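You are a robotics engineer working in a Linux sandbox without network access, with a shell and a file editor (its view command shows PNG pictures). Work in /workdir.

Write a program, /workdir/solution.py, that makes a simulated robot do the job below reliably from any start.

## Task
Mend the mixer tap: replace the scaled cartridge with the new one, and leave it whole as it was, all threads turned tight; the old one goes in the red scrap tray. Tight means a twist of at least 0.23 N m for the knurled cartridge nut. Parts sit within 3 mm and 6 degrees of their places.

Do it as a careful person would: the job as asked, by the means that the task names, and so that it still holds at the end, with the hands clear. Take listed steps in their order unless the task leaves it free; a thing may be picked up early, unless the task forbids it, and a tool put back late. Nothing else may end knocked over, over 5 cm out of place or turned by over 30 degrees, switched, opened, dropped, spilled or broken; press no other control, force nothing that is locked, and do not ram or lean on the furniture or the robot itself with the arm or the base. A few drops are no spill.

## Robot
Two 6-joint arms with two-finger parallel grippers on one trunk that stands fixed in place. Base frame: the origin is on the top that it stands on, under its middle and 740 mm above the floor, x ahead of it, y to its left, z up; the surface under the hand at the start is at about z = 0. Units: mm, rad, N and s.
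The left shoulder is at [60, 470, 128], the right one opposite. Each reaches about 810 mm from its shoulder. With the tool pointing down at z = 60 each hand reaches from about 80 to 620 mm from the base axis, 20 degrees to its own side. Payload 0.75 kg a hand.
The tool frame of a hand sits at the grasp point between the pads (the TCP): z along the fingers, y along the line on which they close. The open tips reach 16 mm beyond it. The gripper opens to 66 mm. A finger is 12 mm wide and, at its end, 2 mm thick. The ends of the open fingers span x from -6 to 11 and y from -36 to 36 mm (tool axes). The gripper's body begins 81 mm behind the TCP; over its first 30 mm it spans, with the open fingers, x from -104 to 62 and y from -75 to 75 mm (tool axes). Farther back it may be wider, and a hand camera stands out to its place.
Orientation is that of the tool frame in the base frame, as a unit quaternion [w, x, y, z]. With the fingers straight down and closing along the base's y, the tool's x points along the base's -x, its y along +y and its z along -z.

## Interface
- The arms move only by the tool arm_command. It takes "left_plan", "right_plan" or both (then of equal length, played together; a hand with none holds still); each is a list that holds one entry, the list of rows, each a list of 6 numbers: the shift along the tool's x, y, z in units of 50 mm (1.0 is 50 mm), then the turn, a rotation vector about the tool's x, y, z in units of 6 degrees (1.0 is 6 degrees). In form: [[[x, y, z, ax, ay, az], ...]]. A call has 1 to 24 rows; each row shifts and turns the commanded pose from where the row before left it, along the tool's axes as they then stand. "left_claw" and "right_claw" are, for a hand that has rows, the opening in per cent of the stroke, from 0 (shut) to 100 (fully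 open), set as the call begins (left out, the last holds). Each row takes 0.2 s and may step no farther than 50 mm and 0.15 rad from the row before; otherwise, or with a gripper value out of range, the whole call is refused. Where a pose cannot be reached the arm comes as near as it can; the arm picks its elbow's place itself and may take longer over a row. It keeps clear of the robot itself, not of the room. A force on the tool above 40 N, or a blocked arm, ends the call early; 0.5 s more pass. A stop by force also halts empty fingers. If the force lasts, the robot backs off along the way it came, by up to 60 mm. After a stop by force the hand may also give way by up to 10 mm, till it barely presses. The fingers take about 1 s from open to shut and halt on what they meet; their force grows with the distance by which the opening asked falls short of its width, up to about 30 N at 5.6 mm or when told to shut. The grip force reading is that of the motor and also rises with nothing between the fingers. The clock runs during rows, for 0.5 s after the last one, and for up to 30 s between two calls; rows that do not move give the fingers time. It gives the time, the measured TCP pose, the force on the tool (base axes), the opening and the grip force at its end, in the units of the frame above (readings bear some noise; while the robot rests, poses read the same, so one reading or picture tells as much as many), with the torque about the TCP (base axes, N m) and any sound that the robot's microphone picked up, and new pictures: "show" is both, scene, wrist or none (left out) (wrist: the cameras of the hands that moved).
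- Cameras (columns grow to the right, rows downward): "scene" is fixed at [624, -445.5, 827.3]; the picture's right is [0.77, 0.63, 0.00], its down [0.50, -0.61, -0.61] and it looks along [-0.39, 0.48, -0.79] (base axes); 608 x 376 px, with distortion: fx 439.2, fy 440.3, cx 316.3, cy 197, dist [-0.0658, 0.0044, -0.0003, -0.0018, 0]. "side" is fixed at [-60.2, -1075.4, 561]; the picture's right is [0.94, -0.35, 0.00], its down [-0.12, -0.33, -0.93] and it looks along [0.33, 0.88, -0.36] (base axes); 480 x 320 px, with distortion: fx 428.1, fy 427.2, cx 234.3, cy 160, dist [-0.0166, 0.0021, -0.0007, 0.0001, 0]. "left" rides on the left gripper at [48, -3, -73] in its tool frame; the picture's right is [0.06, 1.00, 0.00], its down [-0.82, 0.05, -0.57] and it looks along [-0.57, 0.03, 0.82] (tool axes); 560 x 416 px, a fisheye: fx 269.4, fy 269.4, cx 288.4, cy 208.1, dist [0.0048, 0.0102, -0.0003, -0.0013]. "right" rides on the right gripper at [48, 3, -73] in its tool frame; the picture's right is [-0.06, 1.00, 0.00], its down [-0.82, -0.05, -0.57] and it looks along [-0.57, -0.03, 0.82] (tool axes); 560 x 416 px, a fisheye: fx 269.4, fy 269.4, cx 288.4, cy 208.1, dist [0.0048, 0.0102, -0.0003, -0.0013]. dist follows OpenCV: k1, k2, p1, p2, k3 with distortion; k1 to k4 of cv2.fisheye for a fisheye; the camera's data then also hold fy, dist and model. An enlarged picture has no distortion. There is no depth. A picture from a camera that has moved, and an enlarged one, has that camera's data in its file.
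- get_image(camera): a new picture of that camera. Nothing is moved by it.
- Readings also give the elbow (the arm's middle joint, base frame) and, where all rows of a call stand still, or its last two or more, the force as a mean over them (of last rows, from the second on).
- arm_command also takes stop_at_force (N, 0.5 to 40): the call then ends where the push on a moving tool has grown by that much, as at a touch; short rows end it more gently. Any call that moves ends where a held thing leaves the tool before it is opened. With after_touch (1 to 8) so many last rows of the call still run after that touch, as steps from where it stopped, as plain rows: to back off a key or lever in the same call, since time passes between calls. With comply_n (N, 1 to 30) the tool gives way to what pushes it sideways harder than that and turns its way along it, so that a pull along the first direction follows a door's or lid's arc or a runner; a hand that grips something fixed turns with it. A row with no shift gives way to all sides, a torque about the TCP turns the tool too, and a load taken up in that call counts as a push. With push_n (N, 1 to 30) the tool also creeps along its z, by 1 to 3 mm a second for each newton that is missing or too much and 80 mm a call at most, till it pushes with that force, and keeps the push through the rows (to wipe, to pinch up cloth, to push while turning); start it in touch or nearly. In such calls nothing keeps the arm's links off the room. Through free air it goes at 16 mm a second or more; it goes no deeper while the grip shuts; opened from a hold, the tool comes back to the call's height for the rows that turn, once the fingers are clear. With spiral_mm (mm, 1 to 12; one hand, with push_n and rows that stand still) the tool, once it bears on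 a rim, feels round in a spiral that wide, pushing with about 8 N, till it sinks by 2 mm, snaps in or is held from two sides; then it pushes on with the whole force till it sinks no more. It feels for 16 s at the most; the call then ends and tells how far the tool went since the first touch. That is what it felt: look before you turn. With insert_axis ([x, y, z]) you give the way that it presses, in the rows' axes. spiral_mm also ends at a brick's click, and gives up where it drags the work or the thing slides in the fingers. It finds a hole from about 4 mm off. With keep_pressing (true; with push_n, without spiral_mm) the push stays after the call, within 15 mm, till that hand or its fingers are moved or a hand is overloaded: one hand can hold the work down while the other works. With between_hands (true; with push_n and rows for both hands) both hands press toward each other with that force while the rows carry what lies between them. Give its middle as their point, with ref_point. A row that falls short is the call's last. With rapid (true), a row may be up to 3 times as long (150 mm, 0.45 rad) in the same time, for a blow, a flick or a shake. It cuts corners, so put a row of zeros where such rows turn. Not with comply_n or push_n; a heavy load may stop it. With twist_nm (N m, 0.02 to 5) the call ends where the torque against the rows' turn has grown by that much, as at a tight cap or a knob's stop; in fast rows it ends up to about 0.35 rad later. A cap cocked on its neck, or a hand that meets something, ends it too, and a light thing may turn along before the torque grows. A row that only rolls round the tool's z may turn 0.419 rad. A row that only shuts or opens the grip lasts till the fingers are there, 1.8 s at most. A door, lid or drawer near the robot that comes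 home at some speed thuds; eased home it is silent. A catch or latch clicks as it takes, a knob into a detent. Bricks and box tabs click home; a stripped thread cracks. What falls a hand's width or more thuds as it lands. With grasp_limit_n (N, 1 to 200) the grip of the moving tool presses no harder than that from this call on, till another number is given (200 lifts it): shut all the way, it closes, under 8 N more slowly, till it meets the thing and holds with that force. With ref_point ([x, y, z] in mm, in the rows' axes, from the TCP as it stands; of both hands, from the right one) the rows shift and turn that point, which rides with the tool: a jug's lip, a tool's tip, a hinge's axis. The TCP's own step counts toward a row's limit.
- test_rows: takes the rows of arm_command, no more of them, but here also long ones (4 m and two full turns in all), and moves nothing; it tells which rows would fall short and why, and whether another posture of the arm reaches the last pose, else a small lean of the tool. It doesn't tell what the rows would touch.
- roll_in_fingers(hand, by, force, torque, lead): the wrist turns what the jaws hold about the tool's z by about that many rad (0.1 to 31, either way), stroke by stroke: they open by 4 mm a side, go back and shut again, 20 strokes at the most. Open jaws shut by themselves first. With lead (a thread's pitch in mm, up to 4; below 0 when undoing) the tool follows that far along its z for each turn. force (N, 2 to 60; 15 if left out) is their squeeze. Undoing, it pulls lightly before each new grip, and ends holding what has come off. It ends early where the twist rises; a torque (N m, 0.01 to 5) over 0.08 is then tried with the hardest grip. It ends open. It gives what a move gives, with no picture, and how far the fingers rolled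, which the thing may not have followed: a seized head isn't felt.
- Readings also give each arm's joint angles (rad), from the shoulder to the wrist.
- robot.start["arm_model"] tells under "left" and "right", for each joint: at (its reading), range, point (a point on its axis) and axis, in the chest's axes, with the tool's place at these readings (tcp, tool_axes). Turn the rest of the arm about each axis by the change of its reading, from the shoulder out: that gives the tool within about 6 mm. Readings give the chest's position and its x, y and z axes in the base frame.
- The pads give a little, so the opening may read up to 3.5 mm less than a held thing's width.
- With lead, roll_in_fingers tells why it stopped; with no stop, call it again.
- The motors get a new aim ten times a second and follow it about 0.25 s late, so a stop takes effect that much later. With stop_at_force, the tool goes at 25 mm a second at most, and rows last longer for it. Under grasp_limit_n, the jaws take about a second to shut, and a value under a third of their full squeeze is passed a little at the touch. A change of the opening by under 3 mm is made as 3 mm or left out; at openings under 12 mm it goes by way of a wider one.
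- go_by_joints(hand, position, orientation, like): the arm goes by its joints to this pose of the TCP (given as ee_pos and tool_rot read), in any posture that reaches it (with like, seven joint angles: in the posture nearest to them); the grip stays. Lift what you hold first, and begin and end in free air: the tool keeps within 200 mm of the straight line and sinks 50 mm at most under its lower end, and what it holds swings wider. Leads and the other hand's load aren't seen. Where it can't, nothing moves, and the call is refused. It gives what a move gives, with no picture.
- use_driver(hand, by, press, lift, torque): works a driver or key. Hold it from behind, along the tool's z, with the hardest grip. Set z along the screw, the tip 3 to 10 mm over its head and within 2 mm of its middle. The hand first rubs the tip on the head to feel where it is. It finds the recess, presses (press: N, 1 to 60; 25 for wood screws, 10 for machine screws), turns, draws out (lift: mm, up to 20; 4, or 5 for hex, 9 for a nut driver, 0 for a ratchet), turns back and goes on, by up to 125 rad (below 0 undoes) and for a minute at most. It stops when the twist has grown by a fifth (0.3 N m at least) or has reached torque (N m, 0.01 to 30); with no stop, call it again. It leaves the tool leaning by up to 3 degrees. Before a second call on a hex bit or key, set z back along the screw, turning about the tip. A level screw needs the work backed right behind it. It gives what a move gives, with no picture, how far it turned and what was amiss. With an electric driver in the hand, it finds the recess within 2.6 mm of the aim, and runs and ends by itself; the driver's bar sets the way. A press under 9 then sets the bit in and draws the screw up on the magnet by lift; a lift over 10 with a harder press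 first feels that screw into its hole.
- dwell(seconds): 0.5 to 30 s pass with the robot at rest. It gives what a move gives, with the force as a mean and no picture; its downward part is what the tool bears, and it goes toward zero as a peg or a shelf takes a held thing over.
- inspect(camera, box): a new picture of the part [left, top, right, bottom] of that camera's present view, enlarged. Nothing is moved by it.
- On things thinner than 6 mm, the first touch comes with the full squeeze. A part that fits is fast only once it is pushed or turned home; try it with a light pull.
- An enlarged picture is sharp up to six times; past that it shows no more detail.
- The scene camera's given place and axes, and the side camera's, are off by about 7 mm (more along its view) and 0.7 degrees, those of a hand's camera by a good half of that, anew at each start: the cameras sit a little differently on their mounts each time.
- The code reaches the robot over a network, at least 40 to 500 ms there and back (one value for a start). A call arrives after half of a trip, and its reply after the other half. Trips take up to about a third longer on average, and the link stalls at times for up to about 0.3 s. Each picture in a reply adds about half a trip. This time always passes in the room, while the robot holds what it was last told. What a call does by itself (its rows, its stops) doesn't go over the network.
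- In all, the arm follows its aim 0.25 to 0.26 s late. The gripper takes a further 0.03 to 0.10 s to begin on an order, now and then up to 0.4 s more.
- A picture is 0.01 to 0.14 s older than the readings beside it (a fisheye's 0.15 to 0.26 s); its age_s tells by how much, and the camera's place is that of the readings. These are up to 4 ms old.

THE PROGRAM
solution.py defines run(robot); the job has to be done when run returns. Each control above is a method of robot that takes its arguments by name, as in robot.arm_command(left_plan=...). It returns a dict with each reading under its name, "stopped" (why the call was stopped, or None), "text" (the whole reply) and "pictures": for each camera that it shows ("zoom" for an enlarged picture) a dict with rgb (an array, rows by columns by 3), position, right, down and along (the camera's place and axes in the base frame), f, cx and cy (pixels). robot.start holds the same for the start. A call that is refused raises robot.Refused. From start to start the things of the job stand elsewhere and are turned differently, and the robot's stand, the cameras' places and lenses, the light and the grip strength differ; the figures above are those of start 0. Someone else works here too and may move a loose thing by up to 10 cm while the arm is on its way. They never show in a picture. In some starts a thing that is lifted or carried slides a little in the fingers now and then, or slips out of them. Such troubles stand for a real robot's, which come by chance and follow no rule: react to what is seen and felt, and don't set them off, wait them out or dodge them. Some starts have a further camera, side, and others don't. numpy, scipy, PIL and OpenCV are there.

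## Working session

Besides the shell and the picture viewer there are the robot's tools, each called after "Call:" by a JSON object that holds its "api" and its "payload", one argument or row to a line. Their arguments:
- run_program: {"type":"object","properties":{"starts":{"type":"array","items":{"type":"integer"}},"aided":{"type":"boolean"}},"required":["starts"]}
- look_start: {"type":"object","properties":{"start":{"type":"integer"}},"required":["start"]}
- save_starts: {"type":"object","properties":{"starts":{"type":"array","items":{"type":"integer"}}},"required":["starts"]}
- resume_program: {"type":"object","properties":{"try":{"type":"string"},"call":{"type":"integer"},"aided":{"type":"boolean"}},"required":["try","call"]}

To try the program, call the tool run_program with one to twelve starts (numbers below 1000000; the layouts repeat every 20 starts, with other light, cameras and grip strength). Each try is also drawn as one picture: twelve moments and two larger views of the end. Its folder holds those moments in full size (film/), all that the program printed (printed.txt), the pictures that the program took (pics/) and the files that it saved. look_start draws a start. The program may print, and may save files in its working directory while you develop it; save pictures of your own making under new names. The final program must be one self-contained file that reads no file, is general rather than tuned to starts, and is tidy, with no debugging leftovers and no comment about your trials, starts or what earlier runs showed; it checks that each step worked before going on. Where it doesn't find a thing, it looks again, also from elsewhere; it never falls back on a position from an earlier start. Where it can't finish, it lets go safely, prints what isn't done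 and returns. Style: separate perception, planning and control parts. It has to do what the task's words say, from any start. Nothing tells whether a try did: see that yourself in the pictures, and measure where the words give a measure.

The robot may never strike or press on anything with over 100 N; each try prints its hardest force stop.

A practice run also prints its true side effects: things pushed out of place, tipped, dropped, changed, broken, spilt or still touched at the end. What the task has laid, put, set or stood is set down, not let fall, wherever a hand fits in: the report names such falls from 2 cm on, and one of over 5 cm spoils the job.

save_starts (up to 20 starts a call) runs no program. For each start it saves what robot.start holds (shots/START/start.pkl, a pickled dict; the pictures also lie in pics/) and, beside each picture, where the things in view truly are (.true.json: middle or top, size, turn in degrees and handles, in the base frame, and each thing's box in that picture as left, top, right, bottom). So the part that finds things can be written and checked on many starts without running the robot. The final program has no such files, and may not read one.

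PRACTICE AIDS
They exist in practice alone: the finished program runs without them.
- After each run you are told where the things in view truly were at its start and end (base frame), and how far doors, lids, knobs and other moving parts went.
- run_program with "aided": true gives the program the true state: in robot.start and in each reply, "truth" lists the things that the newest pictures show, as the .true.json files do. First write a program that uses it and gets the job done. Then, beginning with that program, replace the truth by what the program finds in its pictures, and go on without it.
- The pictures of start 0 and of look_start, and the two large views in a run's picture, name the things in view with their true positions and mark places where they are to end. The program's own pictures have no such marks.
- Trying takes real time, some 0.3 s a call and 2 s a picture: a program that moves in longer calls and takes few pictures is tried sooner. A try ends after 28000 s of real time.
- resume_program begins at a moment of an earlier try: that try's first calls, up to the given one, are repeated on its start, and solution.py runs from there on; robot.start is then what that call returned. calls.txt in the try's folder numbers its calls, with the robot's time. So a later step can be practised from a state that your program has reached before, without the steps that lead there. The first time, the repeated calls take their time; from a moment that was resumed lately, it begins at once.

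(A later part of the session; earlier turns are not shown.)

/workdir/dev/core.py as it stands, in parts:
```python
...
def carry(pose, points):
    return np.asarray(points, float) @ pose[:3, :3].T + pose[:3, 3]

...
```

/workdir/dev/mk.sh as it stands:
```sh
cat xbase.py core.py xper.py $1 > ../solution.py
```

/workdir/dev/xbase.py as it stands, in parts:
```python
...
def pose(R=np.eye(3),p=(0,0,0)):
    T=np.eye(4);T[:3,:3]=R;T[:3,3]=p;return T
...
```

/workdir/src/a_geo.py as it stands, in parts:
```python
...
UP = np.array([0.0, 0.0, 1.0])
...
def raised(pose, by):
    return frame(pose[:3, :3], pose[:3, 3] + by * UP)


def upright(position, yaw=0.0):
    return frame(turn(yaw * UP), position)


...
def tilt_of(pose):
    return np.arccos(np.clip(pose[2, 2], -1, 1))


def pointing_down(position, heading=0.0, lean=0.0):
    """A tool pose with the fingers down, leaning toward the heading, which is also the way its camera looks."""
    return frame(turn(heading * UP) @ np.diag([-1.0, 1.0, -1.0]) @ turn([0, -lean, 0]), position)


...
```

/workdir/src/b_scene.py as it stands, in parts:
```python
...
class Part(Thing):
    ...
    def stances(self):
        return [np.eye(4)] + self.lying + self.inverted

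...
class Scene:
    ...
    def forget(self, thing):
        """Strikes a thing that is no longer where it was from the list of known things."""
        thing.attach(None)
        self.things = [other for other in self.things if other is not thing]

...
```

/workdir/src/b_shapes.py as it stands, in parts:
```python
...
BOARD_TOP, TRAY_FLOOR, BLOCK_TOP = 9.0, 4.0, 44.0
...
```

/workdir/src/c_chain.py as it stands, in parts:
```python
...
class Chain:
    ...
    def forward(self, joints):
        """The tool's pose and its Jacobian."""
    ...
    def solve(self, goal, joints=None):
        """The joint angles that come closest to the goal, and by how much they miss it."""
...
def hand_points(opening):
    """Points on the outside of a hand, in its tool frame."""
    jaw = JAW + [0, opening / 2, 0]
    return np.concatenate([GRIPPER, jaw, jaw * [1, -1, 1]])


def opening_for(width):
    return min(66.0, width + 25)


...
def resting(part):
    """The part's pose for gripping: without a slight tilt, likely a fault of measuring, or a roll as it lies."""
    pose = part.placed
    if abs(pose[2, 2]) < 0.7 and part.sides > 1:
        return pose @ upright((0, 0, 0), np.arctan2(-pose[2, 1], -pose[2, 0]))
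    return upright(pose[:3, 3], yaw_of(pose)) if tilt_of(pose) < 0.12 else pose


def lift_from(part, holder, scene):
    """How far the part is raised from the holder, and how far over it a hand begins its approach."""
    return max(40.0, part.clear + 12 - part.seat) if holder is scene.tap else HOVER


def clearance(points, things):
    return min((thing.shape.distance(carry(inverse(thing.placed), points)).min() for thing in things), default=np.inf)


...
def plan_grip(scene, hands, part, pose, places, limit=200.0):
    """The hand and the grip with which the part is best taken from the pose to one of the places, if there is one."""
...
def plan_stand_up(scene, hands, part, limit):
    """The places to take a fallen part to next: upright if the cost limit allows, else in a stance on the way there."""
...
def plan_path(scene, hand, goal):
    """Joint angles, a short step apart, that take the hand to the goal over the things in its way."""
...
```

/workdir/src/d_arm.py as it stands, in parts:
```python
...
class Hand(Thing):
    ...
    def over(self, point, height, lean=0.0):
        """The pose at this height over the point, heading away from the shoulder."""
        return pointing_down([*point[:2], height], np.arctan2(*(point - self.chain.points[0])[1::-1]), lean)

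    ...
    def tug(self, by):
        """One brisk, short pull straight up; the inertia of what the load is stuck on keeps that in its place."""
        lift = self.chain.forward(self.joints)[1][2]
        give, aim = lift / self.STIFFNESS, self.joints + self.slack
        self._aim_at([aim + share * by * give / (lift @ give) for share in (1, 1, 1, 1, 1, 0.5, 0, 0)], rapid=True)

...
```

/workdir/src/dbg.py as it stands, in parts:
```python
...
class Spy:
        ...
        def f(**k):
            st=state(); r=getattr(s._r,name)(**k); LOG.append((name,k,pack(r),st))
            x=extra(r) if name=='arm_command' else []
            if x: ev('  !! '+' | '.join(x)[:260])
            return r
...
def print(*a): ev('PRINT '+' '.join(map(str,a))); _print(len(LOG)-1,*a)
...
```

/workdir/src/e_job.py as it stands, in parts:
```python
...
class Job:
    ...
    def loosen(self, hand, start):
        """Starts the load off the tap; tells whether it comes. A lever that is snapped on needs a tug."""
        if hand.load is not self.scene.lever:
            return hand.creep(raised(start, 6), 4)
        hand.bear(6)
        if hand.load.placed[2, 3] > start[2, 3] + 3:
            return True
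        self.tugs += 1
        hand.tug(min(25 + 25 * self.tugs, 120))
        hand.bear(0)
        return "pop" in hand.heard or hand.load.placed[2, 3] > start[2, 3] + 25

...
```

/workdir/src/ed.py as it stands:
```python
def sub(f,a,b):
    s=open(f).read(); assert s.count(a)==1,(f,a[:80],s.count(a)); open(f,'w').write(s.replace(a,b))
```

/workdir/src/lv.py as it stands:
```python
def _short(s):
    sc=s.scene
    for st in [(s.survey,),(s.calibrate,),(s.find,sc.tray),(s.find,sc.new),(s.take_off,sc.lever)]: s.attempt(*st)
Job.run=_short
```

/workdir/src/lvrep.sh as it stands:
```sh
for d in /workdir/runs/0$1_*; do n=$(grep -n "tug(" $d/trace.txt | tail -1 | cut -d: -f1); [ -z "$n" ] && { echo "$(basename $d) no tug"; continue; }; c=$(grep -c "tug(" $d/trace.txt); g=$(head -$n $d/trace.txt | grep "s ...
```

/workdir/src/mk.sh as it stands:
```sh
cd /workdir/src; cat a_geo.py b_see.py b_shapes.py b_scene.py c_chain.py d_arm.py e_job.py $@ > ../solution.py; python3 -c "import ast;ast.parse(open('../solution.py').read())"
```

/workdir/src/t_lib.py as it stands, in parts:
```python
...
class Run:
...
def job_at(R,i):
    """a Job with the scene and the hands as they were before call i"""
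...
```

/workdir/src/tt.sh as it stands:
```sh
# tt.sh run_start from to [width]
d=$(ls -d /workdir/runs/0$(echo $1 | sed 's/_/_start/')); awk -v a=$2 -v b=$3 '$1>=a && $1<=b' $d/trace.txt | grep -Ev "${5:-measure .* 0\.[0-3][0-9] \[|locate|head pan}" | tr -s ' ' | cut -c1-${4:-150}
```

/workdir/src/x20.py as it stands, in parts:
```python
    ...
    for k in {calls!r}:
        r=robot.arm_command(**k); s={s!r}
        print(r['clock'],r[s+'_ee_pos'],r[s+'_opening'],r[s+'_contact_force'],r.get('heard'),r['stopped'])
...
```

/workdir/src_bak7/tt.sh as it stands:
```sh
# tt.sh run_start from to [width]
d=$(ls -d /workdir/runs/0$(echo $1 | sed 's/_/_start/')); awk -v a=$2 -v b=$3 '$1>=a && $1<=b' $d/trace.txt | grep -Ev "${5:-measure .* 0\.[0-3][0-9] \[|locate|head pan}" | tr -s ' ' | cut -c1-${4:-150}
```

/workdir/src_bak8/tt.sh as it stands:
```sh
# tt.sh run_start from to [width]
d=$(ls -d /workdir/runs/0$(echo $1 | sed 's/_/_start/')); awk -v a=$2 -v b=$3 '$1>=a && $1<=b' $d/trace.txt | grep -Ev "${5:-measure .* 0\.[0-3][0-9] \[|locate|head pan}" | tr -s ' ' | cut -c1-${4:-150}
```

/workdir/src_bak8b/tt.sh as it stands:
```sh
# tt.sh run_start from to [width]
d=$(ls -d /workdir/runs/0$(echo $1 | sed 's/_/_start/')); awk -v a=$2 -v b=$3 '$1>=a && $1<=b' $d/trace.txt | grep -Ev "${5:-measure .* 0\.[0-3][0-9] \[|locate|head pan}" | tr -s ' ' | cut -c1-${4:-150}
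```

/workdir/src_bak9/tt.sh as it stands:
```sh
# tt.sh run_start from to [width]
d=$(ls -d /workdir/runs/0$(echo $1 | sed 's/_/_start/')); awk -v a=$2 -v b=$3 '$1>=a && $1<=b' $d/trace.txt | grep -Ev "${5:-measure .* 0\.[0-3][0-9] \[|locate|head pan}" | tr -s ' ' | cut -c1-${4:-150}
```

```bash
cd /workdir/src && sh lvrep.sh 72; sh tt.sh 72_139 30 52 200; echo; sh tt.sh 72_171 42 72 200
```

```text
072_126 n1 39.3 at [ 2.2 -0.5 162.6] | 0.79 t0.8 d[-0.1 0. 0.3 0. -0.3 -0.2] inhand [2.4 0.3 4.2] | True: 2.0/0/0.6
072_132 n1 39.2 at [ 1.8 -1.6 161.8] | 0.73 t1.6 d[ 1. -0. 2.4 -0.6 0.9 1. ] inhand [2.7 0.2 6.1] | True: 0.2/0/0.3
072_139 n2 39.2 at [ 4.4 -1.2 163.9] | 0.70 t2.1 d[ 0.8 -0.1 1.3 0.3 2.5 -0.5] inhand [1.2 0.1 7.8] | True: 0.2/0/0.5
072_145 n1 39.5 at [ 2.8 -0.8 165.2] | 0.77 t0.6 d[ 0.1 -0.1 -0.1 -0.4 0.5 -0.1] inhand [3. 0.3 6.5] | True: 1.5/1/0.4
072_168 n1 39.2 at [ -0.1 -0.6 162.7] | 0.76 t0.6 d[-0.1 -0.3 0.3 -0.3 -0.1 0.1] inhand [1. 0.3 4.7] | True: 0.3/0/0.4
072_171 n2 39.1 at [ 5. -3.3 163.6] | 0.82 t2.1 d[ 1.1 0.1 3.3 -0.3 2.3 1. ] inhand [3.2 0.1 8.2] | True: 0.5/0/0.3
072_176 n1 38.3 at [ 2.4 -2. 163.9] | 0.71 t0.9 d[ 0.1 -0.6 0. -0.1 0.7 0.1] inhand [2.6 0.2 5.6] | True: 1.0/0/0.8
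072_201 n1 39.3 at [ 1.9 -2.4 162.4] | 0.75 t0.7 d[ 0.4 0. 2.7 -0.4 0.3 0.5] inhand [3.3 0.1 6.5] | True: 1.3/-1/0.4
072_205 n1 38.1 at [ 2. -1.3 160.2] | 0.77 t0.2 d[-0.1 -0.1 0.2 -0.1 0.1 -0.6] inhand [1.8 0.4 1.9] | False: 0.7/2/0.4[F16]
072_208 n1 39.2 at [ 1.5 -1.2 162.1] | 0.72 t0.8 d[ 1. -0.1 2.2 -0.4 1. 0.8] inhand [2.7 0.1 5.9] | True: 0.8/-0/0.7
072_214 n1 39.4 at [ 2. -2.6 164.9] | 0.66 t3.0 d[-0.1 -0.1 0.4 -0.3 0.9 0.8] inhand [2.4 0.4 6.8] | True: 1.2/1/0.4[F10]
072_215 n1 39.2 at [ 3. -1.5 163.5] | 0.73 t0.1 d[ 0.2 0.1 0.2 0. -0. 0.2] inhand [3.1 0.2 5.4] | True: 0.4/0/0.5
30 take_bearings(camera) bearings True [ -0.4 0.5 202.1] tap [0.5 0.2 0. ] y0 t0.0
30 measure lever 0.85 [ 0.6 0. 144.9] y-0 t0.3 d[ 0.1 -0.2 -0.1 -0.2 -0.1 -0.5]
31 creep [ -0.7 0.8 181.7] True: 0.5/20/0.8 1.0/0/1.0
33 measure lever 0.81 [ 0.3 0.2 145.3] y-0 t0.1 d[-0.4 0.2 0.4 0.3 0.2 -0.1]
37 creep [ -1.1 1. 164.2] True: 1.2/18/1.2 0.6/13/1.3 0.3/7/1.4 0.4/4/1.4 0.1/-1/1.4
38 set_fingers(0) -> 39.2 at [ -1.8 0.8 161.5]
39 bear(6) [ -1.8 0.7 161.5] F-10
40 tug(50) [ 2.2 -2.3 166.9]
41 bear(0) [ 3.7 -2.2 166.4] F-1
41 creep [ 6. -3.2 149.3] True: 0.0/1/0.0
42 set_fingers(64) -> 64.1 at [ 3.6 -2.4 166.2]
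42 PRINT Trouble: the lever does not come free
42 recover()
43 set_fingers(66) -> 64.1 at [ 3.6 -2.3 166.1]
46 creep [ 3.6 -2.3 201.1] True: 0.0/-35/0.0 2.4/-26/1.1 0.7/-13/0.8 0.4/-1/0.8
46 move(lever)
46 pick(lever)
46 approach(left hand,lever,w39 z[ 0.4 -0.2 -0.9])
47 travel(left hand,[ -1.1 1. 204.2],64) miss [ 0.3 2.3 1.7 0.2 0.2 -0.1] q [ 1.09 0.51 1. -0.28 1.23 0.64]
50 follow_tap(camera)
50 measure tap 0.73 [ 6.7 -3.2 0. ] y-1 t0.0 d[-1.6 0.3 0. 0. 0. -0.6]
50 = [ 6.7 -3.2 0. ] y-1 t0.0
50 take_bearings(camera) bearings True [ -2.2 0.7 202.1] tap [ 5.9 -2.2 0. ] y-2 t0.0
50 measure lever 0.79 [ 5.8 -2.3 145.2] y-2 t0.2 d[ 0.1 -0.1 -0.1 -0.2 -0.1 0.1]
52 creep [ 4.4 -1.5 182.1] True: 6.9/20/1.9 1.1/3/1.3 0.2/-0/1.4

43 measure lever 0.85 [ 0.4 -0. 144.8] y-0 t0.2 d[ 0.1 -0.1 -0.2 -0.3 0.2 0.3]
47 creep [ 2.3 -0.5 163.6] True: 0.4/17/1.1 0.5/15/1.1 0.4/8/1.0 0.8/6/1.0 0.3/-2/1.0
48 set_fingers(0) -> 38.0 at [ 2.3 -0.6 162.1]
49 bear(6) [ 2.3 -0.7 162.1] F-17
50 !! stopped in row 8 (left hand): the force on the tool passed its limit at 40 N (the readings are from after the stop); the commanded pose is now the measured one
50 tug(50) [ 5. -2.6 162.4]
51 bear(0) [ 5.1 -2.6 162.4] F-12
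51 creep [ 3.4 -2.1 145. ] True: 0.0/-0/0.0[F-12]
52 set_fingers(64) -> 64.1 at [ 5.2 -2.9 162.3]
52 PRINT Trouble: the lever does not come free
52 recover()
53 set_fingers(66) -> 64.1 at [ 5.1 -2.9 162.2]
56 creep [ 5.1 -2.9 202.2] True: 0.0/-40/0.0 1.4/-24/0.6 0.4/-12/0.5 1.2/-1/0.6
56 move(lever)
56 pick(lever)
56 approach(left hand,lever,w39 z[ 0.1 -0.1 -1. ])
57 travel(left hand,[ 2.1 -0.9 203.6],64) miss [ 1.9 3.1 2.8 -0. -0. 0.2] q [ 1.29 0.56 0.86 -0.12 1.67 0.76]
60 take_bearings(camera) bearings True [ 0.1 -4. 201.2] tap [ 2.8 -2.2 0. ] y-0 t0.0
60 measure lever 0.82 [ 3.4 -2.2 144.8] y0 t0.3 d[ 0.1 -0. 0. -0.1 0. 0.5]
61 creep [ 5. -3.1 181.6] True: 4.9/20/0.5 0.6/-0/0.3
63 measure lever 0.83 [ 3.2 -2.2 144.9] y-0 t0.2 d[-0.1 0. 0.2 0. 0.3 -0.1]
67 creep [ 4.9 -3.1 163.7] True: 0.5/18/0.2 0.6/13/0.3 0.3/10/0.1 0.5/2/0.3 0.1/0/0.2
68 set_fingers(0) -> 39.1 at [ 5. -3.3 163.6]
69 bear(6) [ 5. -2.7 163.8] F-20
70 !! heard: pop | stopped in row 3 (left hand): the force on the tool passed its limit at 40 N (the readings are from after the stop); the commanded pose is now the measured one
70 tug(75) [ 11.8 -15.2 196.1]
71 bear(0) [ 11.7 -15.1 195.7] F2
```

```bash
cd /workdir/src && python - <<'E'
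from ed import sub
sub('e_job.py','hand.tug(min(25 + 25 * self.tugs, 120))','hand.tug(min(45 + 25 * self.tugs, 120))')
E
sh mk.sh dbg.py lv.py
```

```text
(no output)
```

Call:
{"api": "run_program", "payload": {
  "starts": [139,171,214,215,132,201,208,204,218,186],
  "aided": true
}}

```text
start 139: the program ran to its end; ended at 107 s after 60 calls; force stops 1, the hardest at 40 N; side effects: none; picture: runs/073_start139/film.png
truly, at the start (base frame, mm): new cartridge middle [372.0, 190.0, 38.0], turned 88.0 degrees; cartridge cover middle [370.0, -20.0, 124.0], turned -90.0 degrees; mixer lever middle [341.0, -20.0, 156.0], turned -90.0 degrees; mixer scrap top [305.0, -225.0, 13.0], turned -90.0 degrees; basin mixer tap middle [342.0, -20.0, 63.0], turned -90.0 degrees; red scrap tray middle [305.0, -225.0, 20.0], turned -90.0 degrees; grey work board middle [360.0, -20.0, 11.0], turned -90.0 degrees; tap leaflet middle [633.0, -36.0, 133.0], turned -91.0 degrees
truly, at the end (base frame, mm): new cartridge middle [372.0, 190.0, 38.0], turned 88.0 degrees; cartridge cover middle [370.0, -21.0, 124.0], turned -88.0 degrees; mixer lever middle [302.0, 260.0, 20.0], turned -91.0 degrees; scaled cartridge middle [371.0, -20.0, 130.0], turned -91.0 degrees; mixer scrap top [305.0, -225.0, 13.0], turned -90.0 degrees; basin mixer tap middle [343.0, -20.0, 63.0], turned -91.0 degrees; grey work board middle [360.0, -20.0, 11.0], turned -90.0 degrees; red scrap tray middle [305.0, -225.0, 20.0], turned -90.0 degrees; tap leaflet middle [633.0, -36.0, 133.0], turned -91.0 degrees
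calls 61 pics 15 clock 106.5 real 148 cpu 11

start 171: the program ran to its end; ended at 143 s after 62 calls; force stops 1, the hardest at 40 N; side effects: none; picture: runs/073_start171/film.png
truly, at the start (base frame, mm): new cartridge middle [207.0, 204.0, 38.0], turned -143.0 degrees; cartridge cover middle [220.0, -20.0, 124.0], turned -90.0 degrees; mixer lever middle [191.0, -20.0, 156.0], turned -90.0 degrees; mixer scrap top [155.0, -225.0, 13.0], turned -90.0 degrees; basin mixer tap middle [192.0, -20.0, 63.0], turned -90.0 degrees; grey work board middle [210.0, -20.0, 11.0], turned -90.0 degrees; tap leaflet middle [487.0, -27.0, 133.0], turned -87.0 degrees; red scrap tray middle [155.0, -225.0, 20.0], turned -90.0 degrees
truly, at the end (base frame, mm): new cartridge middle [207.0, 204.0, 38.0], turned -143.0 degrees; cartridge cover middle [220.0, -21.0, 124.0], turned -90.0 degrees; knurled cartridge nut middle [220.0, -20.0, 121.0], turned -90.0 degrees; mixer lever middle [194.0, 123.0, 25.0], turned -153.0 degrees; scaled cartridge middle [220.0, -20.0, 130.0], turned -90.0 degrees; mixer scrap top [155.0, -225.0, 13.0], turned -90.0 degrees; basin mixer tap middle [192.0, -20.0, 63.0], turned -90.0 degrees; grey work board middle [210.0, -20.0, 11.0], turned -90.0 degrees; tap leaflet middle [487.0, -27.0, 133.0], turned -87.0 degrees; red scrap tray middle [155.0, -225.0, 20.0], turned -90.0 degrees
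58 Trouble: the lever slipped out of the fingers
calls 63 pics 22 clock 140.8 real 209 cpu 27

start 214: the program ran to its end; ended at 136 s after 70 calls; force stops 0; side effects: none; picture: runs/073_start214/film.png
truly, at the start (base frame, mm): new cartridge middle [196.0, 178.0, 38.0], turned -100.0 degrees; cartridge cover middle [220.0, -20.0, 124.0], turned -90.0 degrees; mixer lever middle [191.0, -20.0, 156.0], turned -90.0 degrees; mixer scrap top [155.0, -225.0, 13.0], turned -90.0 degrees; basin mixer tap middle [192.0, -20.0, 63.0], turned -90.0 degrees; tap leaflet middle [481.0, 21.0, 133.0], turned -91.0 degrees; grey work board middle [210.0, -20.0, 11.0], turned -90.0 degrees; red scrap tray middle [155.0, -225.0, 20.0], turned -90.0 degrees
truly, at the end (base frame, mm): new cartridge middle [196.0, 178.0, 38.0], turned -100.0 degrees; cartridge cover middle [220.0, -21.0, 124.0], turned -90.0 degrees; mixer lever middle [249.0, 260.0, 20.0], turned -90.0 degrees; scaled cartridge middle [220.0, -20.0, 130.0], turned -90.0 degrees; mixer scrap top [155.0, -225.0, 13.0], turned -90.0 degrees; basin mixer tap middle [192.0, -20.0, 63.0], turned -90.0 degrees; grey work board middle [210.0, -20.0, 11.0], turned -90.0 degrees; tap leaflet middle [481.0, 21.0, 133.0], turned -91.0 degrees; red scrap tray middle [155.0, -225.0, 20.0], turned -90.0 degrees
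calls 71 pics 21 clock 135.6 real 213 cpu 21

start 215: the program ran to its end; ended at 150 s after 74 calls; force stops 0; side effects: none; picture: runs/073_start215/film.png
truly, at the start (base frame, mm): new cartridge middle [415.0, -1.0, 38.0], turned 121.0 degrees; cartridge cover middle [320.0, 30.0, 124.0], turned -90.0 degrees; mixer lever middle [291.0, 30.0, 156.0], turned -90.0 degrees; mixer scrap top [255.0, -175.0, 13.0], turned -90.0 degrees; basin mixer tap middle [292.0, 30.0, 63.0], turned -90.0 degrees; red scrap tray middle [255.0, -175.0, 20.0], turned -90.0 degrees; grey work board middle [310.0, 30.0, 11.0], turned -90.0 degrees; tap leaflet middle [585.0, 49.0, 133.0], turned -92.0 degrees
truly, at the end (base frame, mm): new cartridge middle [415.0, -1.0, 38.0], turned 121.0 degrees; cartridge cover middle [320.0, 30.0, 124.0], turned -90.0 degrees; mixer lever middle [251.0, 208.0, 20.0], turned -89.0 degrees; scaled cartridge middle [320.0, 30.0, 130.0], turned -90.0 degrees; mixer scrap top [255.0, -175.0, 13.0], turned -90.0 degrees; basin mixer tap middle [292.0, 30.0, 63.0], turned -90.0 degrees; grey work board middle [310.0, 30.0, 11.0], turned -90.0 degrees; tap leaflet middle [585.0, 49.0, 133.0], turned -92.0 degrees; red scrap tray middle [255.0, -175.0, 20.0], turned -90.0 degrees
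calls 75 pics 21 clock 149.4 real 216 cpu 21

start 132: the program ran to its end; ended at 180 s after 82 calls; force stops 1, the hardest at 40 N; side effects: none; picture: runs/073_start132/film.png
truly, at the start (base frame, mm): new cartridge middle [375.0, 217.0, 38.0], turned 170.0 degrees; cartridge cover middle [320.0, 30.0, 124.0], turned -90.0 degrees; mixer lever middle [291.0, 30.0, 156.0], turned -90.0 degrees; mixer scrap top [255.0, -175.0, 13.0], turned -90.0 degrees; basin mixer tap middle [292.0, 30.0, 63.0], turned -90.0 degrees; red scrap tray middle [255.0, -175.0, 20.0], turned -90.0 degrees; grey work board middle [310.0, 30.0, 11.0], turned -90.0 degrees; tap leaflet middle [578.0, 24.0, 133.0], turned -89.0 degrees
truly, at the end (base frame, mm): new cartridge middle [375.0, 217.0, 38.0], turned 170.0 degrees; cartridge cover middle [321.0, 30.0, 124.0], turned -96.0 degrees; mixer lever middle [250.0, 191.0, 20.0], turned -90.0 degrees; scaled cartridge middle [321.0, 30.0, 130.0], turned -91.0 degrees; mixer scrap top [255.0, -175.0, 13.0], turned -90.0 degrees; basin mixer tap middle [293.0, 30.0, 63.0], turned -91.0 degrees; grey work board middle [310.0, 30.0, 11.0], turned -90.0 degrees; tap leaflet middle [578.0, 24.0, 133.0], turned -89.0 degrees; red scrap tray middle [255.0, -175.0, 20.0], turned -90.0 degrees
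calls 83 pics 20 clock 179.9 real 244 cpu 16

start 201: the program ran to its end; ended at 108 s after 58 calls; force stops 0; side effects: none; picture: runs/073_start201/film.png
truly, at the start (base frame, mm): new cartridge middle [359.0, 194.0, 38.0], turned -32.0 degrees; cartridge cover middle [320.0, 30.0, 124.0], turned -90.0 degrees; mixer lever middle [291.0, 30.0, 156.0], turned -90.0 degrees; mixer scrap top [255.0, -175.0, 13.0], turned -90.0 degrees; basin mixer tap middle [292.0, 30.0, 63.0], turned -90.0 degrees; red scrap tray middle [255.0, -175.0, 20.0], turned -90.0 degrees; grey work board middle [310.0, 30.0, 11.0], turned -90.0 degrees; tap leaflet middle [579.0, -10.0, 133.0], turned -90.0 degrees
truly, at the end (base frame, mm): new cartridge middle [359.0, 194.0, 38.0], turned -32.0 degrees; cartridge cover middle [320.0, 31.0, 124.0], turned -90.0 degrees; mixer lever middle [251.0, 249.0, 20.0], turned -90.0 degrees; scaled cartridge middle [321.0, 30.0, 130.0], turned -90.0 degrees; mixer scrap top [255.0, -175.0, 13.0], turned -90.0 degrees; basin mixer tap middle [292.0, 30.0, 63.0], turned -90.0 degrees; grey work board middle [310.0, 30.0, 11.0], turned -90.0 degrees; red scrap tray middle [255.0, -175.0, 20.0], turned -90.0 degrees; tap leaflet middle [579.0, -10.0, 133.0], turned -90.0 degrees
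calls 59 pics 15 clock 107.8 real 152 cpu 13

start 208: the program ran to its end; ended at 215 s after 95 calls; force stops 1, the hardest at 40 N; side effects: none; picture: runs/073_start208/film.png
truly, at the start (base frame, mm): new cartridge middle [403.0, 228.0, 38.0], turned 4.0 degrees; cartridge cover middle [370.0, 30.0, 124.0], turned -90.0 degrees; mixer lever middle [341.0, 30.0, 156.0], turned -90.0 degrees; mixer scrap top [305.0, -175.0, 13.0], turned -90.0 degrees; basin mixer tap middle [342.0, 30.0, 63.0], turned -90.0 degrees; red scrap tray middle [305.0, -175.0, 20.0], turned -90.0 degrees; grey work board middle [360.0, 30.0, 11.0], turned -90.0 degrees; tap leaflet middle [646.0, 16.0, 133.0], turned -89.0 degrees
truly, at the end (base frame, mm): new cartridge middle [403.0, 228.0, 38.0], turned 4.0 degrees; cartridge cover middle [371.0, 31.0, 124.0], turned -91.0 degrees; mixer lever middle [301.0, 290.0, 20.0], turned -90.0 degrees; scaled cartridge middle [371.0, 30.0, 130.0], turned -91.0 degrees; mixer scrap top [305.0, -175.0, 13.0], turned -90.0 degrees; basin mixer tap middle [342.0, 31.0, 63.0], turned -91.0 degrees; grey work board middle [360.0, 30.0, 11.0], turned -90.0 degrees; red scrap tray middle [305.0, -175.0, 20.0], turned -90.0 degrees; tap leaflet middle [646.0, 16.0, 133.0], turned -89.0 degrees
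calls 96 pics 29 clock 214.2 real 303 cpu 29

start 204: the program ran to its end; ended at 134 s after 69 calls; force stops 1, the hardest at 40 N; side effects: none; picture: runs/073_start204/film.png
truly, at the start (base frame, mm): new cartridge middle [268.0, 127.0, 38.0], turned -179.0 degrees; cartridge cover middle [270.0, -20.0, 124.0], turned -90.0 degrees; mixer lever middle [241.0, -20.0, 156.0], turned -90.0 degrees; mixer scrap top [205.0, -225.0, 13.0], turned -90.0 degrees; basin mixer tap middle [242.0, -20.0, 63.0], turned -90.0 degrees; tap leaflet middle [515.0, -146.0, 133.0], turned -91.0 degrees; red scrap tray middle [205.0, -225.0, 20.0], turned -90.0 degrees; grey work board middle [260.0, -20.0, 11.0], turned -90.0 degrees
truly, at the end (base frame, mm): new cartridge middle [268.0, 127.0, 38.0], turned -179.0 degrees; cartridge cover middle [271.0, -19.0, 124.0], turned -91.0 degrees; mixer lever middle [196.0, 221.0, 20.0], turned -91.0 degrees; scaled cartridge middle [271.0, -20.0, 130.0], turned -91.0 degrees; mixer scrap top [205.0, -225.0, 13.0], turned -90.0 degrees; basin mixer tap middle [243.0, -20.0, 63.0], turned -91.0 degrees; grey work board middle [260.0, -20.0, 11.0], turned -90.0 degrees; tap leaflet middle [515.0, -146.0, 133.0], turned -91.0 degrees; red scrap tray middle [205.0, -225.0, 20.0], turned -90.0 degrees
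calls 70 pics 20 clock 133.5 real 204 cpu 22

start 218: the program ran to its end; ended at 137 s after 62 calls; force stops 0; side effects: none; picture: runs/073_start218/film.png
truly, at the start (base frame, mm): new cartridge middle [171.0, 96.0, 38.0], turned 135.0 degrees; cartridge cover middle [220.0, -20.0, 124.0], turned -90.0 degrees; mixer lever middle [191.0, -20.0, 156.0], turned -90.0 degrees; mixer scrap top [155.0, -225.0, 13.0], turned -90.0 degrees; basin mixer tap middle [192.0, -20.0, 63.0], turned -90.0 degrees; tap leaflet middle [483.0, -51.0, 133.0], turned -90.0 degrees; grey work board middle [210.0, -20.0, 11.0], turned -90.0 degrees; red scrap tray middle [155.0, -225.0, 20.0], turned -90.0 degrees
truly, at the end (base frame, mm): new cartridge middle [171.0, 96.0, 38.0], turned 135.0 degrees; cartridge cover middle [220.0, -21.0, 124.0], turned -90.0 degrees; mixer lever middle [251.0, 179.0, 20.0], turned -90.0 degrees; scaled cartridge middle [220.0, -20.0, 130.0], turned -90.0 degrees; mixer scrap top [155.0, -225.0, 13.0], turned -90.0 degrees; basin mixer tap middle [192.0, -20.0, 63.0], turned -90.0 degrees; grey work board middle [210.0, -20.0, 11.0], turned -90.0 degrees; tap leaflet middle [483.0, -51.0, 133.0], turned -90.0 degrees; red scrap tray middle [155.0, -225.0, 20.0], turned -90.0 degrees
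calls 63 pics 15 clock 135.9 real 204 cpu 12

start 186: the program ran to its end; ended at 204 s after 103 calls; force stops 2, the hardest at 40 N; side effects: none; picture: runs/073_start186/film.png
truly, at the start (base frame, mm): new cartridge middle [312.0, 222.0, 38.0], turned 139.0 degrees; cartridge cover middle [320.0, 30.0, 124.0], turned -90.0 degrees; mixer lever middle [291.0, 30.0, 156.0], turned -90.0 degrees; mixer scrap top [255.0, -175.0, 13.0], turned -90.0 degrees; basin mixer tap middle [292.0, 30.0, 63.0], turned -90.0 degrees; red scrap tray middle [255.0, -175.0, 20.0], turned -90.0 degrees; grey work board middle [310.0, 30.0, 11.0], turned -90.0 degrees; tap leaflet middle [587.0, -52.0, 133.0], turned -87.0 degrees
truly, at the end (base frame, mm): new cartridge middle [312.0, 222.0, 38.0], turned 139.0 degrees; cartridge cover middle [326.0, 26.0, 124.0], turned -92.0 degrees; mixer lever middle [351.0, 309.0, 20.0], turned -90.0 degrees; scaled cartridge middle [326.0, 25.0, 130.0], turned -89.0 degrees; mixer scrap top [255.0, -175.0, 13.0], turned -90.0 degrees; basin mixer tap middle [298.0, 25.0, 63.0], turned -89.0 degrees; grey work board middle [310.0, 30.0, 11.0], turned -90.0 degrees; red scrap tray middle [255.0, -175.0, 20.0], turned -90.0 degrees; tap leaflet middle [587.0, -52.0, 133.0], turned -87.0 degrees
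66 Trouble: the lever does not come free
calls 104 pics 25 clock 203.7 real 292 cpu 22
```

```bash
cd /workdir/src && sh lvrep.sh 73; grep -H "tug(" ../runs/073_*/trace.txt | sed 's/.*start//; s/.trace.txt//' | tr -s ' '
```

```text
073_132 n1 39.2 at [ 2.4 -1.7 163.3] | 0.73 t1.1 d[ 0.6 0.2 1.4 -0.5 0.9 0.7] inhand [3. 0.2 6.3] | True: 0.5/-0/0.5
073_139 n1 39.2 at [ -1.8 1.2 162.3] | 0.75 t2.1 d[ 1.3 0.3 2.3 0.1 -1.3 2.8] inhand [1.1 0.2 6.3] | True: 1.5/1/0.5
073_171 n1 38.0 at [ 3. -0.6 164.1] |  | 
073_186 n2 38.2 at [ 7.1 -4.2 163.5] | 0.74 t2.9 d[ 0.5 -0. 0.2 0.4 -2.7 0.1] inhand [3.7 0.2 4.9] | True: 0.9/0/0.7
073_201 n1 39.1 at [ 1.7 -1.3 163.4] | 0.77 t0.3 d[ 0.5 0.2 1. -0.1 0.1 0.3] inhand [2.9 0.1 5.7] | True: 0.9/-0/0.1[F10]
073_204 n1 39.0 at [ 1.4 -1. 161.7] | 0.72 t1.6 d[ 0.8 0. 2.1 -0.2 1. 0.8] inhand [2. 0.1 5.4] | True: 1.1/-0/0.5
073_208 n1 39.2 at [ 1.6 -1.4 160.6] | 0.73 t0.3 d[ 1. -0.3 1.6 -0.1 0.8 1.1] inhand [2.5 0.1 3.8] | True: 0.1/1/0.4[F9]
073_214 n1 38.1 at [ 3.3 -1.3 162.9] | 0.72 t2.3 d[-0.4 0.1 0. 0.1 -1.9 0.1] inhand [3.1 0.2 4.6] | True: 1.0/1/0.7[F10]
073_215 n1 39.2 at [ 2. -1.4 161.1] | 0.82 t0.4 d[-0. -0.2 0.4 -0.3 -0.2 0.7] inhand [2.1 0.3 3.3] | True: 0.8/0/0.4
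073_218 n1 38.1 at [ 1.7 -0.6 163.4] | 0.76 t0.4 d[ 0.1 0.2 -0.3 0. 0.1 -0.2] inhand [2.6 0.2 4.6] | True: 0.2/0/0.2
132:62 tug(70) [ 9.9 -10.8 187.7]
139:40 tug(70) [ 5.2 -7.1 184.3]
171:53 tug(70) [ 2.8 -7.2 181.4]
186:64 tug(70) [ 6.2 -5.6 165.3]
186:84 tug(95) [ 13.1 -16.1 187.6]
201:39 tug(70) [ 3.6 -1.7 188.5]
204:50 tug(70) [ 7.1 -11.8 189.9]
208:73 tug(70) [ 10.7 -10.9 188.5]
214:49 tug(70) [ 4.1 -3.8 188.7]
215:54 tug(70) [ 5.9 -3.8 187. ]
218:39 tug(70) [ 2.4 -0.7 181.1]
```

```bash
cd /workdir/src && sh tt.sh 73_171 48 62 200; echo; sh tt.sh 73_186 58 66 200; sh tt.sh 73_186 80 87 200; python - <<'E'
from t_lib import *
for n in ('73_171','73_186','72_171','72_139'):
    R=Run(n); print('==',n)
    for i,(name,k,r,st) in enumerate(R.LOG):
        if k.get('rapid') or (n=='73_171' and 53<i<59):
            s='left' if 'left_plan' in k else 'right'
            print(i,r['clock'],r[s+'_ee_pos'],r[s+'_opening'],r[s+'_finger_force'],r[s+'_contact_force'],r.get('heard'),(r['stopped'] or '')[:40])
E
```

```text
50 creep [ 2.3 -0.3 163.7] True: 1.0/14/2.3 1.3/9/2.1 0.7/6/2.2 1.5/-3/2.6 0.4/-4/1.0 1.1/-1/0.4 0.9/-0/0.3
51 set_fingers(0) -> 38.0 at [ 3. -0.6 164.1]
52 bear(6) [ 2.9 -0.6 164.1] F-12
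53 !! heard: pop | stopped in row 3 (left hand): the force on the tool passed its limit at 40 N (the readings are from after the stop); the commanded pose is now the measured one
53 tug(70) [ 2.8 -7.2 181.4]
54 bear(0) [ 2.4 -6.8 180.4] F4
57 creep [ 0.5 0.2 184.9] True: 6.9/-24/2.4 1.3/-18/0.6 1.7/-6/0.7 0.7/1/0.4
58 !! heard: thud | stopped in row 7 (left hand): the held thing left the tool; the commanded pose is now the measured one
58 PRINT Trouble: the lever slipped out of the fingers
58 recover()
59 set_fingers(25) -> 24.9 at [ 28.6 34.3 209.8]
59 seek(left hand,lever)
61 take_bearings(camera) bearings True [ 28.8 37.9 209.7] tap [1. 2. 0.] y-0 t0.0
62 measure lever 0.63 [ 5.7 148.1 29. ] y19 t90.0 d[-0. 0.3 0. 0. 0. 2.6]
62 measure lever 0.59 [ 5.8 148.2 29. ] y17 t90.0 d[ 0.1 1.5 0. 0. -0. 6.9]
62 measure lever 0.62 [ 5.6 148.1 29. ] y19 t90.0 d[ 0.2 -0.7 0. 0. -0. -3.1]
62 measure lever 0.41 [ -3.6 167.9 31. ] y0 t180.0 d[0. 0. 0. 0. 0. 0.]
62 recognise(camera,lever) [ -3. 162. 25.] True

58 measure lever 0.87 [ -0.1 -0.7 145. ] y-0 t0.3 d[ 0. 0. 0.2 -0.3 0. 0.3]
61 creep [ 1.7 -1.1 163.8] True: 0.5/17/1.8 0.8/13/1.8 0.5/8/1.8 0.6/1/1.9
62 set_fingers(0) -> 38.2 at [ 2.2 -2. 164.4]
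63 bear(6) [ 2.1 -2. 164.3] F-10
64 !! stopped in row 3 (left hand): the force on the tool passed its limit at 40 N (the readings are from after the stop); the commanded pose is now the measured one
64 tug(70) [ 6.2 -5.6 165.3]
65 bear(0) [ 6.6 -5.4 165.1] F-10
65 creep [ 4.4 -4.2 145.7] True: 0.0/-0/0.0[F-10]
66 set_fingers(64) -> 64.1 at [ 6.7 -6.1 165.6]
66 PRINT Trouble: the lever does not come free
66 recover()
81 creep [ 7.1 -4.2 163.7] True: 0.6/18/1.3 0.5/12/1.3 0.6/8/1.4 0.4/0/1.5
82 set_fingers(0) -> 38.2 at [ 7.1 -4.2 163.5]
83 bear(6) [ 7.1 -4.2 163.5] F-11
84 !! heard: pop | stopped in row 3 (left hand): the force on the tool passed its limit at 40 N (the readings are from after the stop); the commanded pose is now the measured one
84 tug(95) [ 13.1 -16.1 187.6]
85 bear(0) [ 12.8 -15.6 187. ] F2
87 creep [ 5.3 -3.8 184.9] True: 14.0/-17/4.2 3.2/-13/0.6 1.2/0/0.6
== 73_171
53 128.3 [227.0, -24.9, 181.0] 38.0 32.2 [2.2, -7.2, 4.2] pop stopped in row 3 (left hand): the force 
54 129.6 [226.6, -24.5, 180.0] 38.0 32.8 [0.6, -6.1, 3.7] None 
55 131.2 [226.5, -17.0, 186.1] 38.0 32.7 [-3.9, 16.5, -7.0] None 
56 132.8 [227.1, -16.6, 198.1] 38.0 32.6 [-3.8, 16.0, -7.1] None 
57 134.3 [226.5, -18.6, 204.6] 38.0 33.0 [-6.1, 19.3, -8.8] None 
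58 137.1 [252.6, 16.5, 209.3] 0.0 26.1 [-2.1, 5.7, -3.7] thud stopped in row 7 (left hand): the held t
== 73_186
64 155.5 [329.6, 37.7, 165.1] 38.2 33.2 [0.6, 1.8, -8.9] None stopped in row 3 (left hand): the force 
84 177.9 [336.6, 26.4, 186.6] 38.2 32.7 [2.1, -4.7, 3.5] pop stopped in row 3 (left hand): the force 
== 72_171
50 125.3 [229.4, -20.2, 161.9] 38.0 33.0 [-3.6, 16.4, -13.5] None stopped in row 8 (left hand): the force 
70 155.6 [236.2, -32.4, 194.9] 39.1 32.4 [1.7, -5.2, 3.1] pop stopped in row 3 (left hand): the force 
== 72_139
40 78.3 [375.0, -18.9, 165.3] 39.2 33.0 [11.3, -18.2, -6.0] None 
62 103.4 [387.1, -32.8, 201.6] 39.2 32.4 [1.4, -1.3, 2.6] pop stopped in row 3 (left hand): the force 
```

```bash
cd /workdir/src && cat > t43.py <<'E'
# offline: parts fallen near the tap; how often is the planned grip refused by plan_path, and why
from t_lib import *
import collections
rng=np.random.default_rng(int(sys.argv[2]) if sys.argv[2:] else 0); stats=collections.Counter()
for trial in range(int(sys.argv[1])):
    R=Run(['65_205','65_196','65_204','65_208','63_191','65_202'][trial%6]); J=job_at(R,len(R.LOG)-8); sc=J.scene
    part=[sc.lever,sc.lever,sc.cover,sc.nut,sc.new][rng.integers(5)]
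    order=[sc.new,sc.nut,sc.cover,sc.lever]
    for t in order[order.index(part):]: sc.forget(t)
    for _ in range(500):
        xy=rng.uniform([-110,-130],[90,130]); st=part.stances[rng.integers(len(part.stances))]; yaw=rng.uniform(0,6.28)
        on=abs(xy[0])<38 and abs(xy[1])<54
        P=upright([*xy,BLOCK_TOP if on else BOARD_TOP],yaw)@st
        pts=carry(P,np.concatenate([part.footprint*0.8+h*UP for h in (part.height/2,)]))
        if clearance(pts,sc.things)>4 and clearance(carry(P,part.shape.middle[None]),sc.things)>part.radius-3: break
    part.pose=P; sc.things.append(part); part.failed_grips=[]
    for h in J.hands:
        g=h.over(sc.tap.pose[:3,3],215,0.3) if h.side=='left' else pointing_down([h.chain.points[0][0]+330,h.chain.points[0][1]+40,240])
        h.joints=h.chain.solve(g)[0]; h.pose=h.chain.forward(h.joints)[0]; h.opening=66; h.parked=h.side!='left'
    res=[]; t0=time.time()
    for att in range(6):
        plan=None
        for limit in range(70,200,30):
            places=[(sc.tap,upright(part.seat*UP,y)) for y in part.turns] if part.stands else plan_stand_up(sc,J.hands,part,limit)
            plan=plan_grip(sc,J.hands,part,resting(part),places); break
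        if plan is None: res.append('nogrip'); break
        hand,grip=plan; planned=resting(part)@grip.pose; goal=raised(planned,lift_from(part,None,sc))
        try:
            args=(opening_for(grip.width),) if plan_path.__code__.co_argcount>3 else ()
            plan_path(sc,hand,goal,*args); res.append('ok'); break
        except Trouble as e:
            part.failed_grips.append(planned)
            c=lambda o,T:round(clearance(carry(goal,hand_points(o)),T))
            res.append('%s(w%.0f open66 %d planned %d part %d)'%('reach' if 'reach' in str(e) else 'way',grip.width,c(66,sc.things),c(opening_for(grip.width),sc.things),c(66,[part])))
    stats[(len(res),res[-1][:3])]+=1
    if res!=['ok']: print(trial,part.name,P[:3,3].round(),'tilt %.0f'%(57*tilt_of(P)),res,'%.0fs'%(time.time()-t0),flush=True)
print(stats)
E
(timeout 560 python t43.py 90 1 > /tmp/a1.txt 2>&1 & timeout 560 python t43.py 90 2 > /tmp/a2.txt 2>&1; wait); cut -c1-260 /tmp/a1.txt /tmp/a2.txt
```

```text
2 nut [-83. -25.   9.] tilt 0 ['nogrip'] 0s
13 cover [-73. -44.  33.] tilt 90 ['nogrip'] 20s
20 nut [-103.  -13.   29.] tilt 90 ['nogrip'] 18s
22 new cartridge [-100.  -29.   22.] tilt 90 ['nogrip'] 13s
26 new cartridge [-47.  58.  22.] tilt 90 ['nogrip'] 15s
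27 cover [ 80. -90.   9.] tilt 0 ['nogrip'] 1s
34 nut [-77. -40.  29.] tilt 90 ['nogrip'] 15s
1 lever [-62. -39.  29.] tilt 90 ['nogrip'] 44s
9 lever [   4. -130.   29.] tilt 90 ['nogrip'] 46s
```

```bash
cd /workdir && awk '$2>790 && $2<900' runs/066_start215/calls.txt | tr '\n' ';' | sed 's/arm_command/A/g; s/ s / /g' | cut -c1-900; echo; python - <<'E'
import cv2,glob,numpy as np
F=sorted(glob.glob('runs/066_start215/pics/*.png')); print(len(F),[f.split('/')[-1] for f in F[-34:]])
E
```

```text
465 798.4 A;466 799.7 A;467 800.9 dwell;468 801.0 get_image;469 801.1 inspect;470 802.7 A;471 803.9 A;472 805.1 dwell;473 805.2 inspect;474 806.6 A;475 807.6 A;476 808.6 A;477 809.6 A;478 811.2 A;479 812.4 A;480 813.8 A;481 819.5 A;482 820.5 A;483 821.7 dwell;484 821.8 get_image;485 821.9 inspect;486 823.6 A;487 824.9 A;488 825.9 A;489 826.9 A;490 827.8 A;491 829.2 A;492 830.2 A;493 831.5 A;494 832.4 A;495 834.0 A;496 835.2 dwell;497 835.3 inspect;498 838.4 A;499 839.6 dwell;500 839.7 get_image;501 839.9 inspect;502 841.4 A;503 842.6 A;504 843.8 dwell;505 843.9 inspect;506 845.2 A;507 846.2 A;508 847.2 A;509 848.6 A;510 850.0 A;511 851.4 A;512 857.1 A;513 858.0 A;514 859.1 dwell;515 859.2 get_image;516 859.4 inspect;517 861.6 A;518 863.0 A;519 864.2 A;520 865.2 A;521 866.2 A;522 867.4 A;523 868.6 A;524 869.8 A;525 871.6 A;526 873.0 A;527 874.0 A;528 875.0 A;529 880.4 A;530 882.4 A;531 88

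112 ['441_left.png', '442_zoom.png', '454_zoom.png', '456_zoom.png', '461_left.png', '462_zoom.png', '466_zoom.png', '476_left.png', '477_zoom.png', '484_zoom.png', '506_zoom.png', '516_left.png', '517_zoom.png', '521_zoom.png', '532_left.png', '533_zoom.png', '545_zoom.png', '548_left.png', '549_zoom.png', '554_zoom.png', '564_left.png', '565_zoom.png', '581_left.png', '582_zoom.png', '586_left.png', '587_zoom.png', '591_zoom.png', '602_left.png', '603_zoom.png', '607_zoom.png', '624_zoom.png', '628_left.png', '629_zoom.png', '647_zoom.png']
```

```bash
cd /workdir && python - <<'E'
import cv2,glob,numpy as np
ims=[]
for i in ['516_left','517_zoom','521_zoom','532_left','548_left','549_zoom']:
    im=cv2.imread(f'runs/066_start215/pics/{i}.png'); im=cv2.resize(im,(420,int(420*im.shape[0]/im.shape[1]))); c=np.zeros((420,420,3),np.uint8); c[:im.shape[0]]=im[:420]; cv2.putText(c,i,(4,14),0,0.5,(0,255,255)); ims.append(c)
cv2.imwrite('v/a.png',np.vstack([np.hstack(ims[:3]),np.hstack(ims[3:])]))
E
```

```text
(no output)
```

View /workdir/v/a.png

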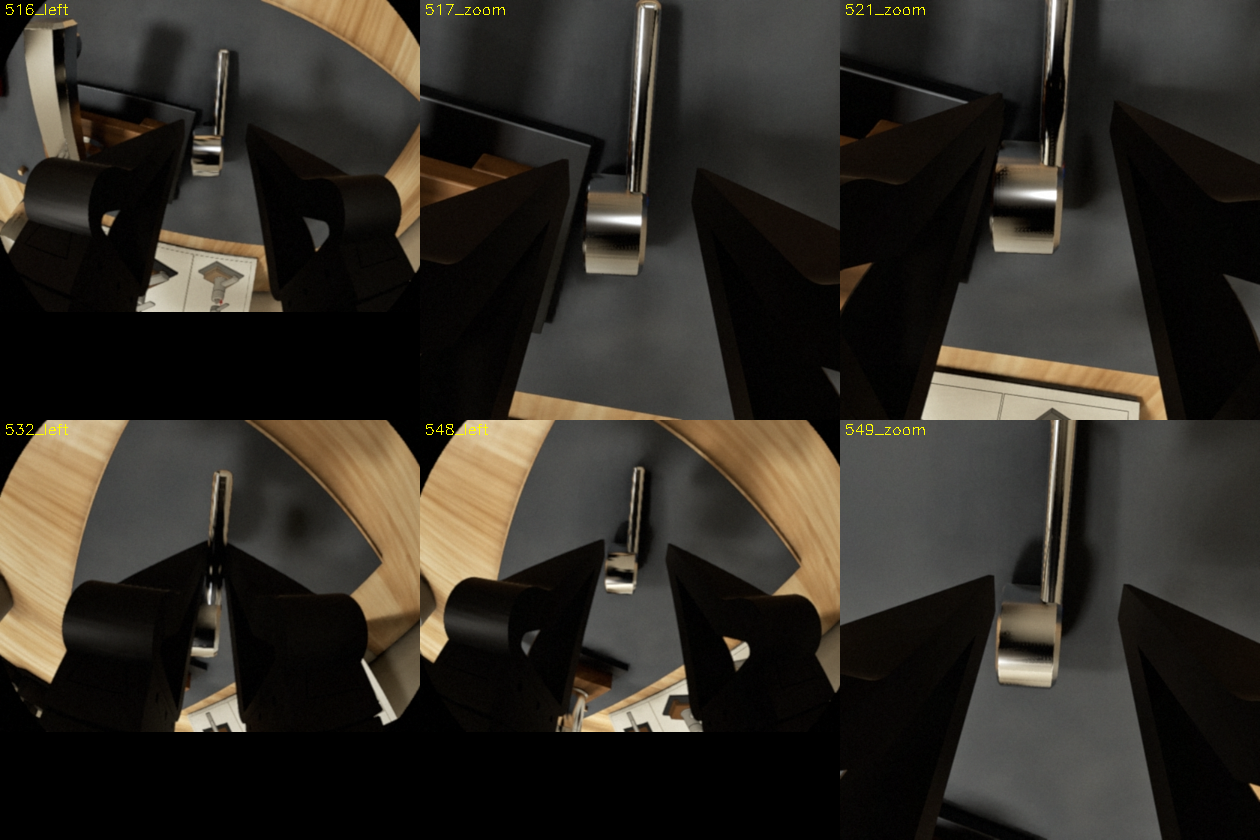

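```bash
cd /workdir/src && sed -e 's/part=\[sc.lever,sc.lever,sc.cover,sc.nut,sc.new\]\[rng.integers(5)\]/part=sc.lever/' -e 's/xy=rng.uniform(\[-110,-130\],\[90,130\]); st=part.stances\[rng.integers(len(part.stances))\]; yaw=rng.uniform(0,6.28)/xy=rng.uniform([-60,85],[-20,100]); st=part.lying[0]; yaw=rng.uniform(0,6.28); yaw+=wrapped(2.9+rng.uniform(-.3,.3)-np.arctan2(*(upright((0,0,0),yaw)@st)[1::-1,0]*-1),2*np.pi); st=part.lying[0]/' t43.py > t44.py && sed -i 's/st=part.lying\[0\]; yaw=rng/st=part.lying[trial%2]; yaw=rng/; s/; st=part.lying\[0\]$//' t44.py && sed -i "s/if res!=\['ok'\]: print/print/" t44.py && (timeout 400 python t44.py 10 1 > /tmp/a1.txt 2>&1 & timeout 400 python t44.py 10 2 > /tmp/a2.txt 2>&1; wait); cut -c1-300 /tmp/a1.txt /tmp/a2.txt
```

```text
0 lever [-39.  88.  29.] tilt 90 ['ok'] 1s
1 lever [-44. 102.  29.] tilt 90 ['ok'] 2s
2 lever [-40.  75.  29.] tilt 90 ['ok'] 1s
3 lever [-44. 107.  29.] tilt 90 ['ok'] 1s
4 lever [-59.  81.  29.] tilt 90 ['ok'] 1s
5 lever [-18. 106.  29.] tilt 90 ['ok'] 1s
6 lever [-59.  90.  29.] tilt 90 ['ok'] 1s
7 lever [-35. 108.  29.] tilt 90 ['ok'] 1s
8 lever [-64.  83.  29.] tilt 90 ['ok'] 1s
9 lever [-30. 108.  29.] tilt 90 ['ok'] 1s
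Counter({(1, 'ok'): 10})
0 lever [-55.  80.  29.] tilt 90 ['ok'] 1s
1 lever [-31. 106.  29.] tilt 90 ['ok'] 1s
2 lever [-54.  85.  29.] tilt 90 ['ok'] 1s
3 lever [-41. 106.  29.] tilt 90 ['ok'] 2s
4 lever [-26.  85.  29.] tilt 90 ['ok'] 1s
5 lever [-45. 104.  29.] tilt 90 ['ok'] 2s
6 lever [-49.  88.  29.] tilt 90 ['ok'] 2s
7 lever [-56.  98.  29.] tilt 90 ['ok'] 32s
8 lever [-36.  87.  29.] tilt 90 ['ok'] 1s
9 lever [-36. 104.  29.] tilt 90 ['ok'] 2s
Counter({(1, 'ok'): 10})
```

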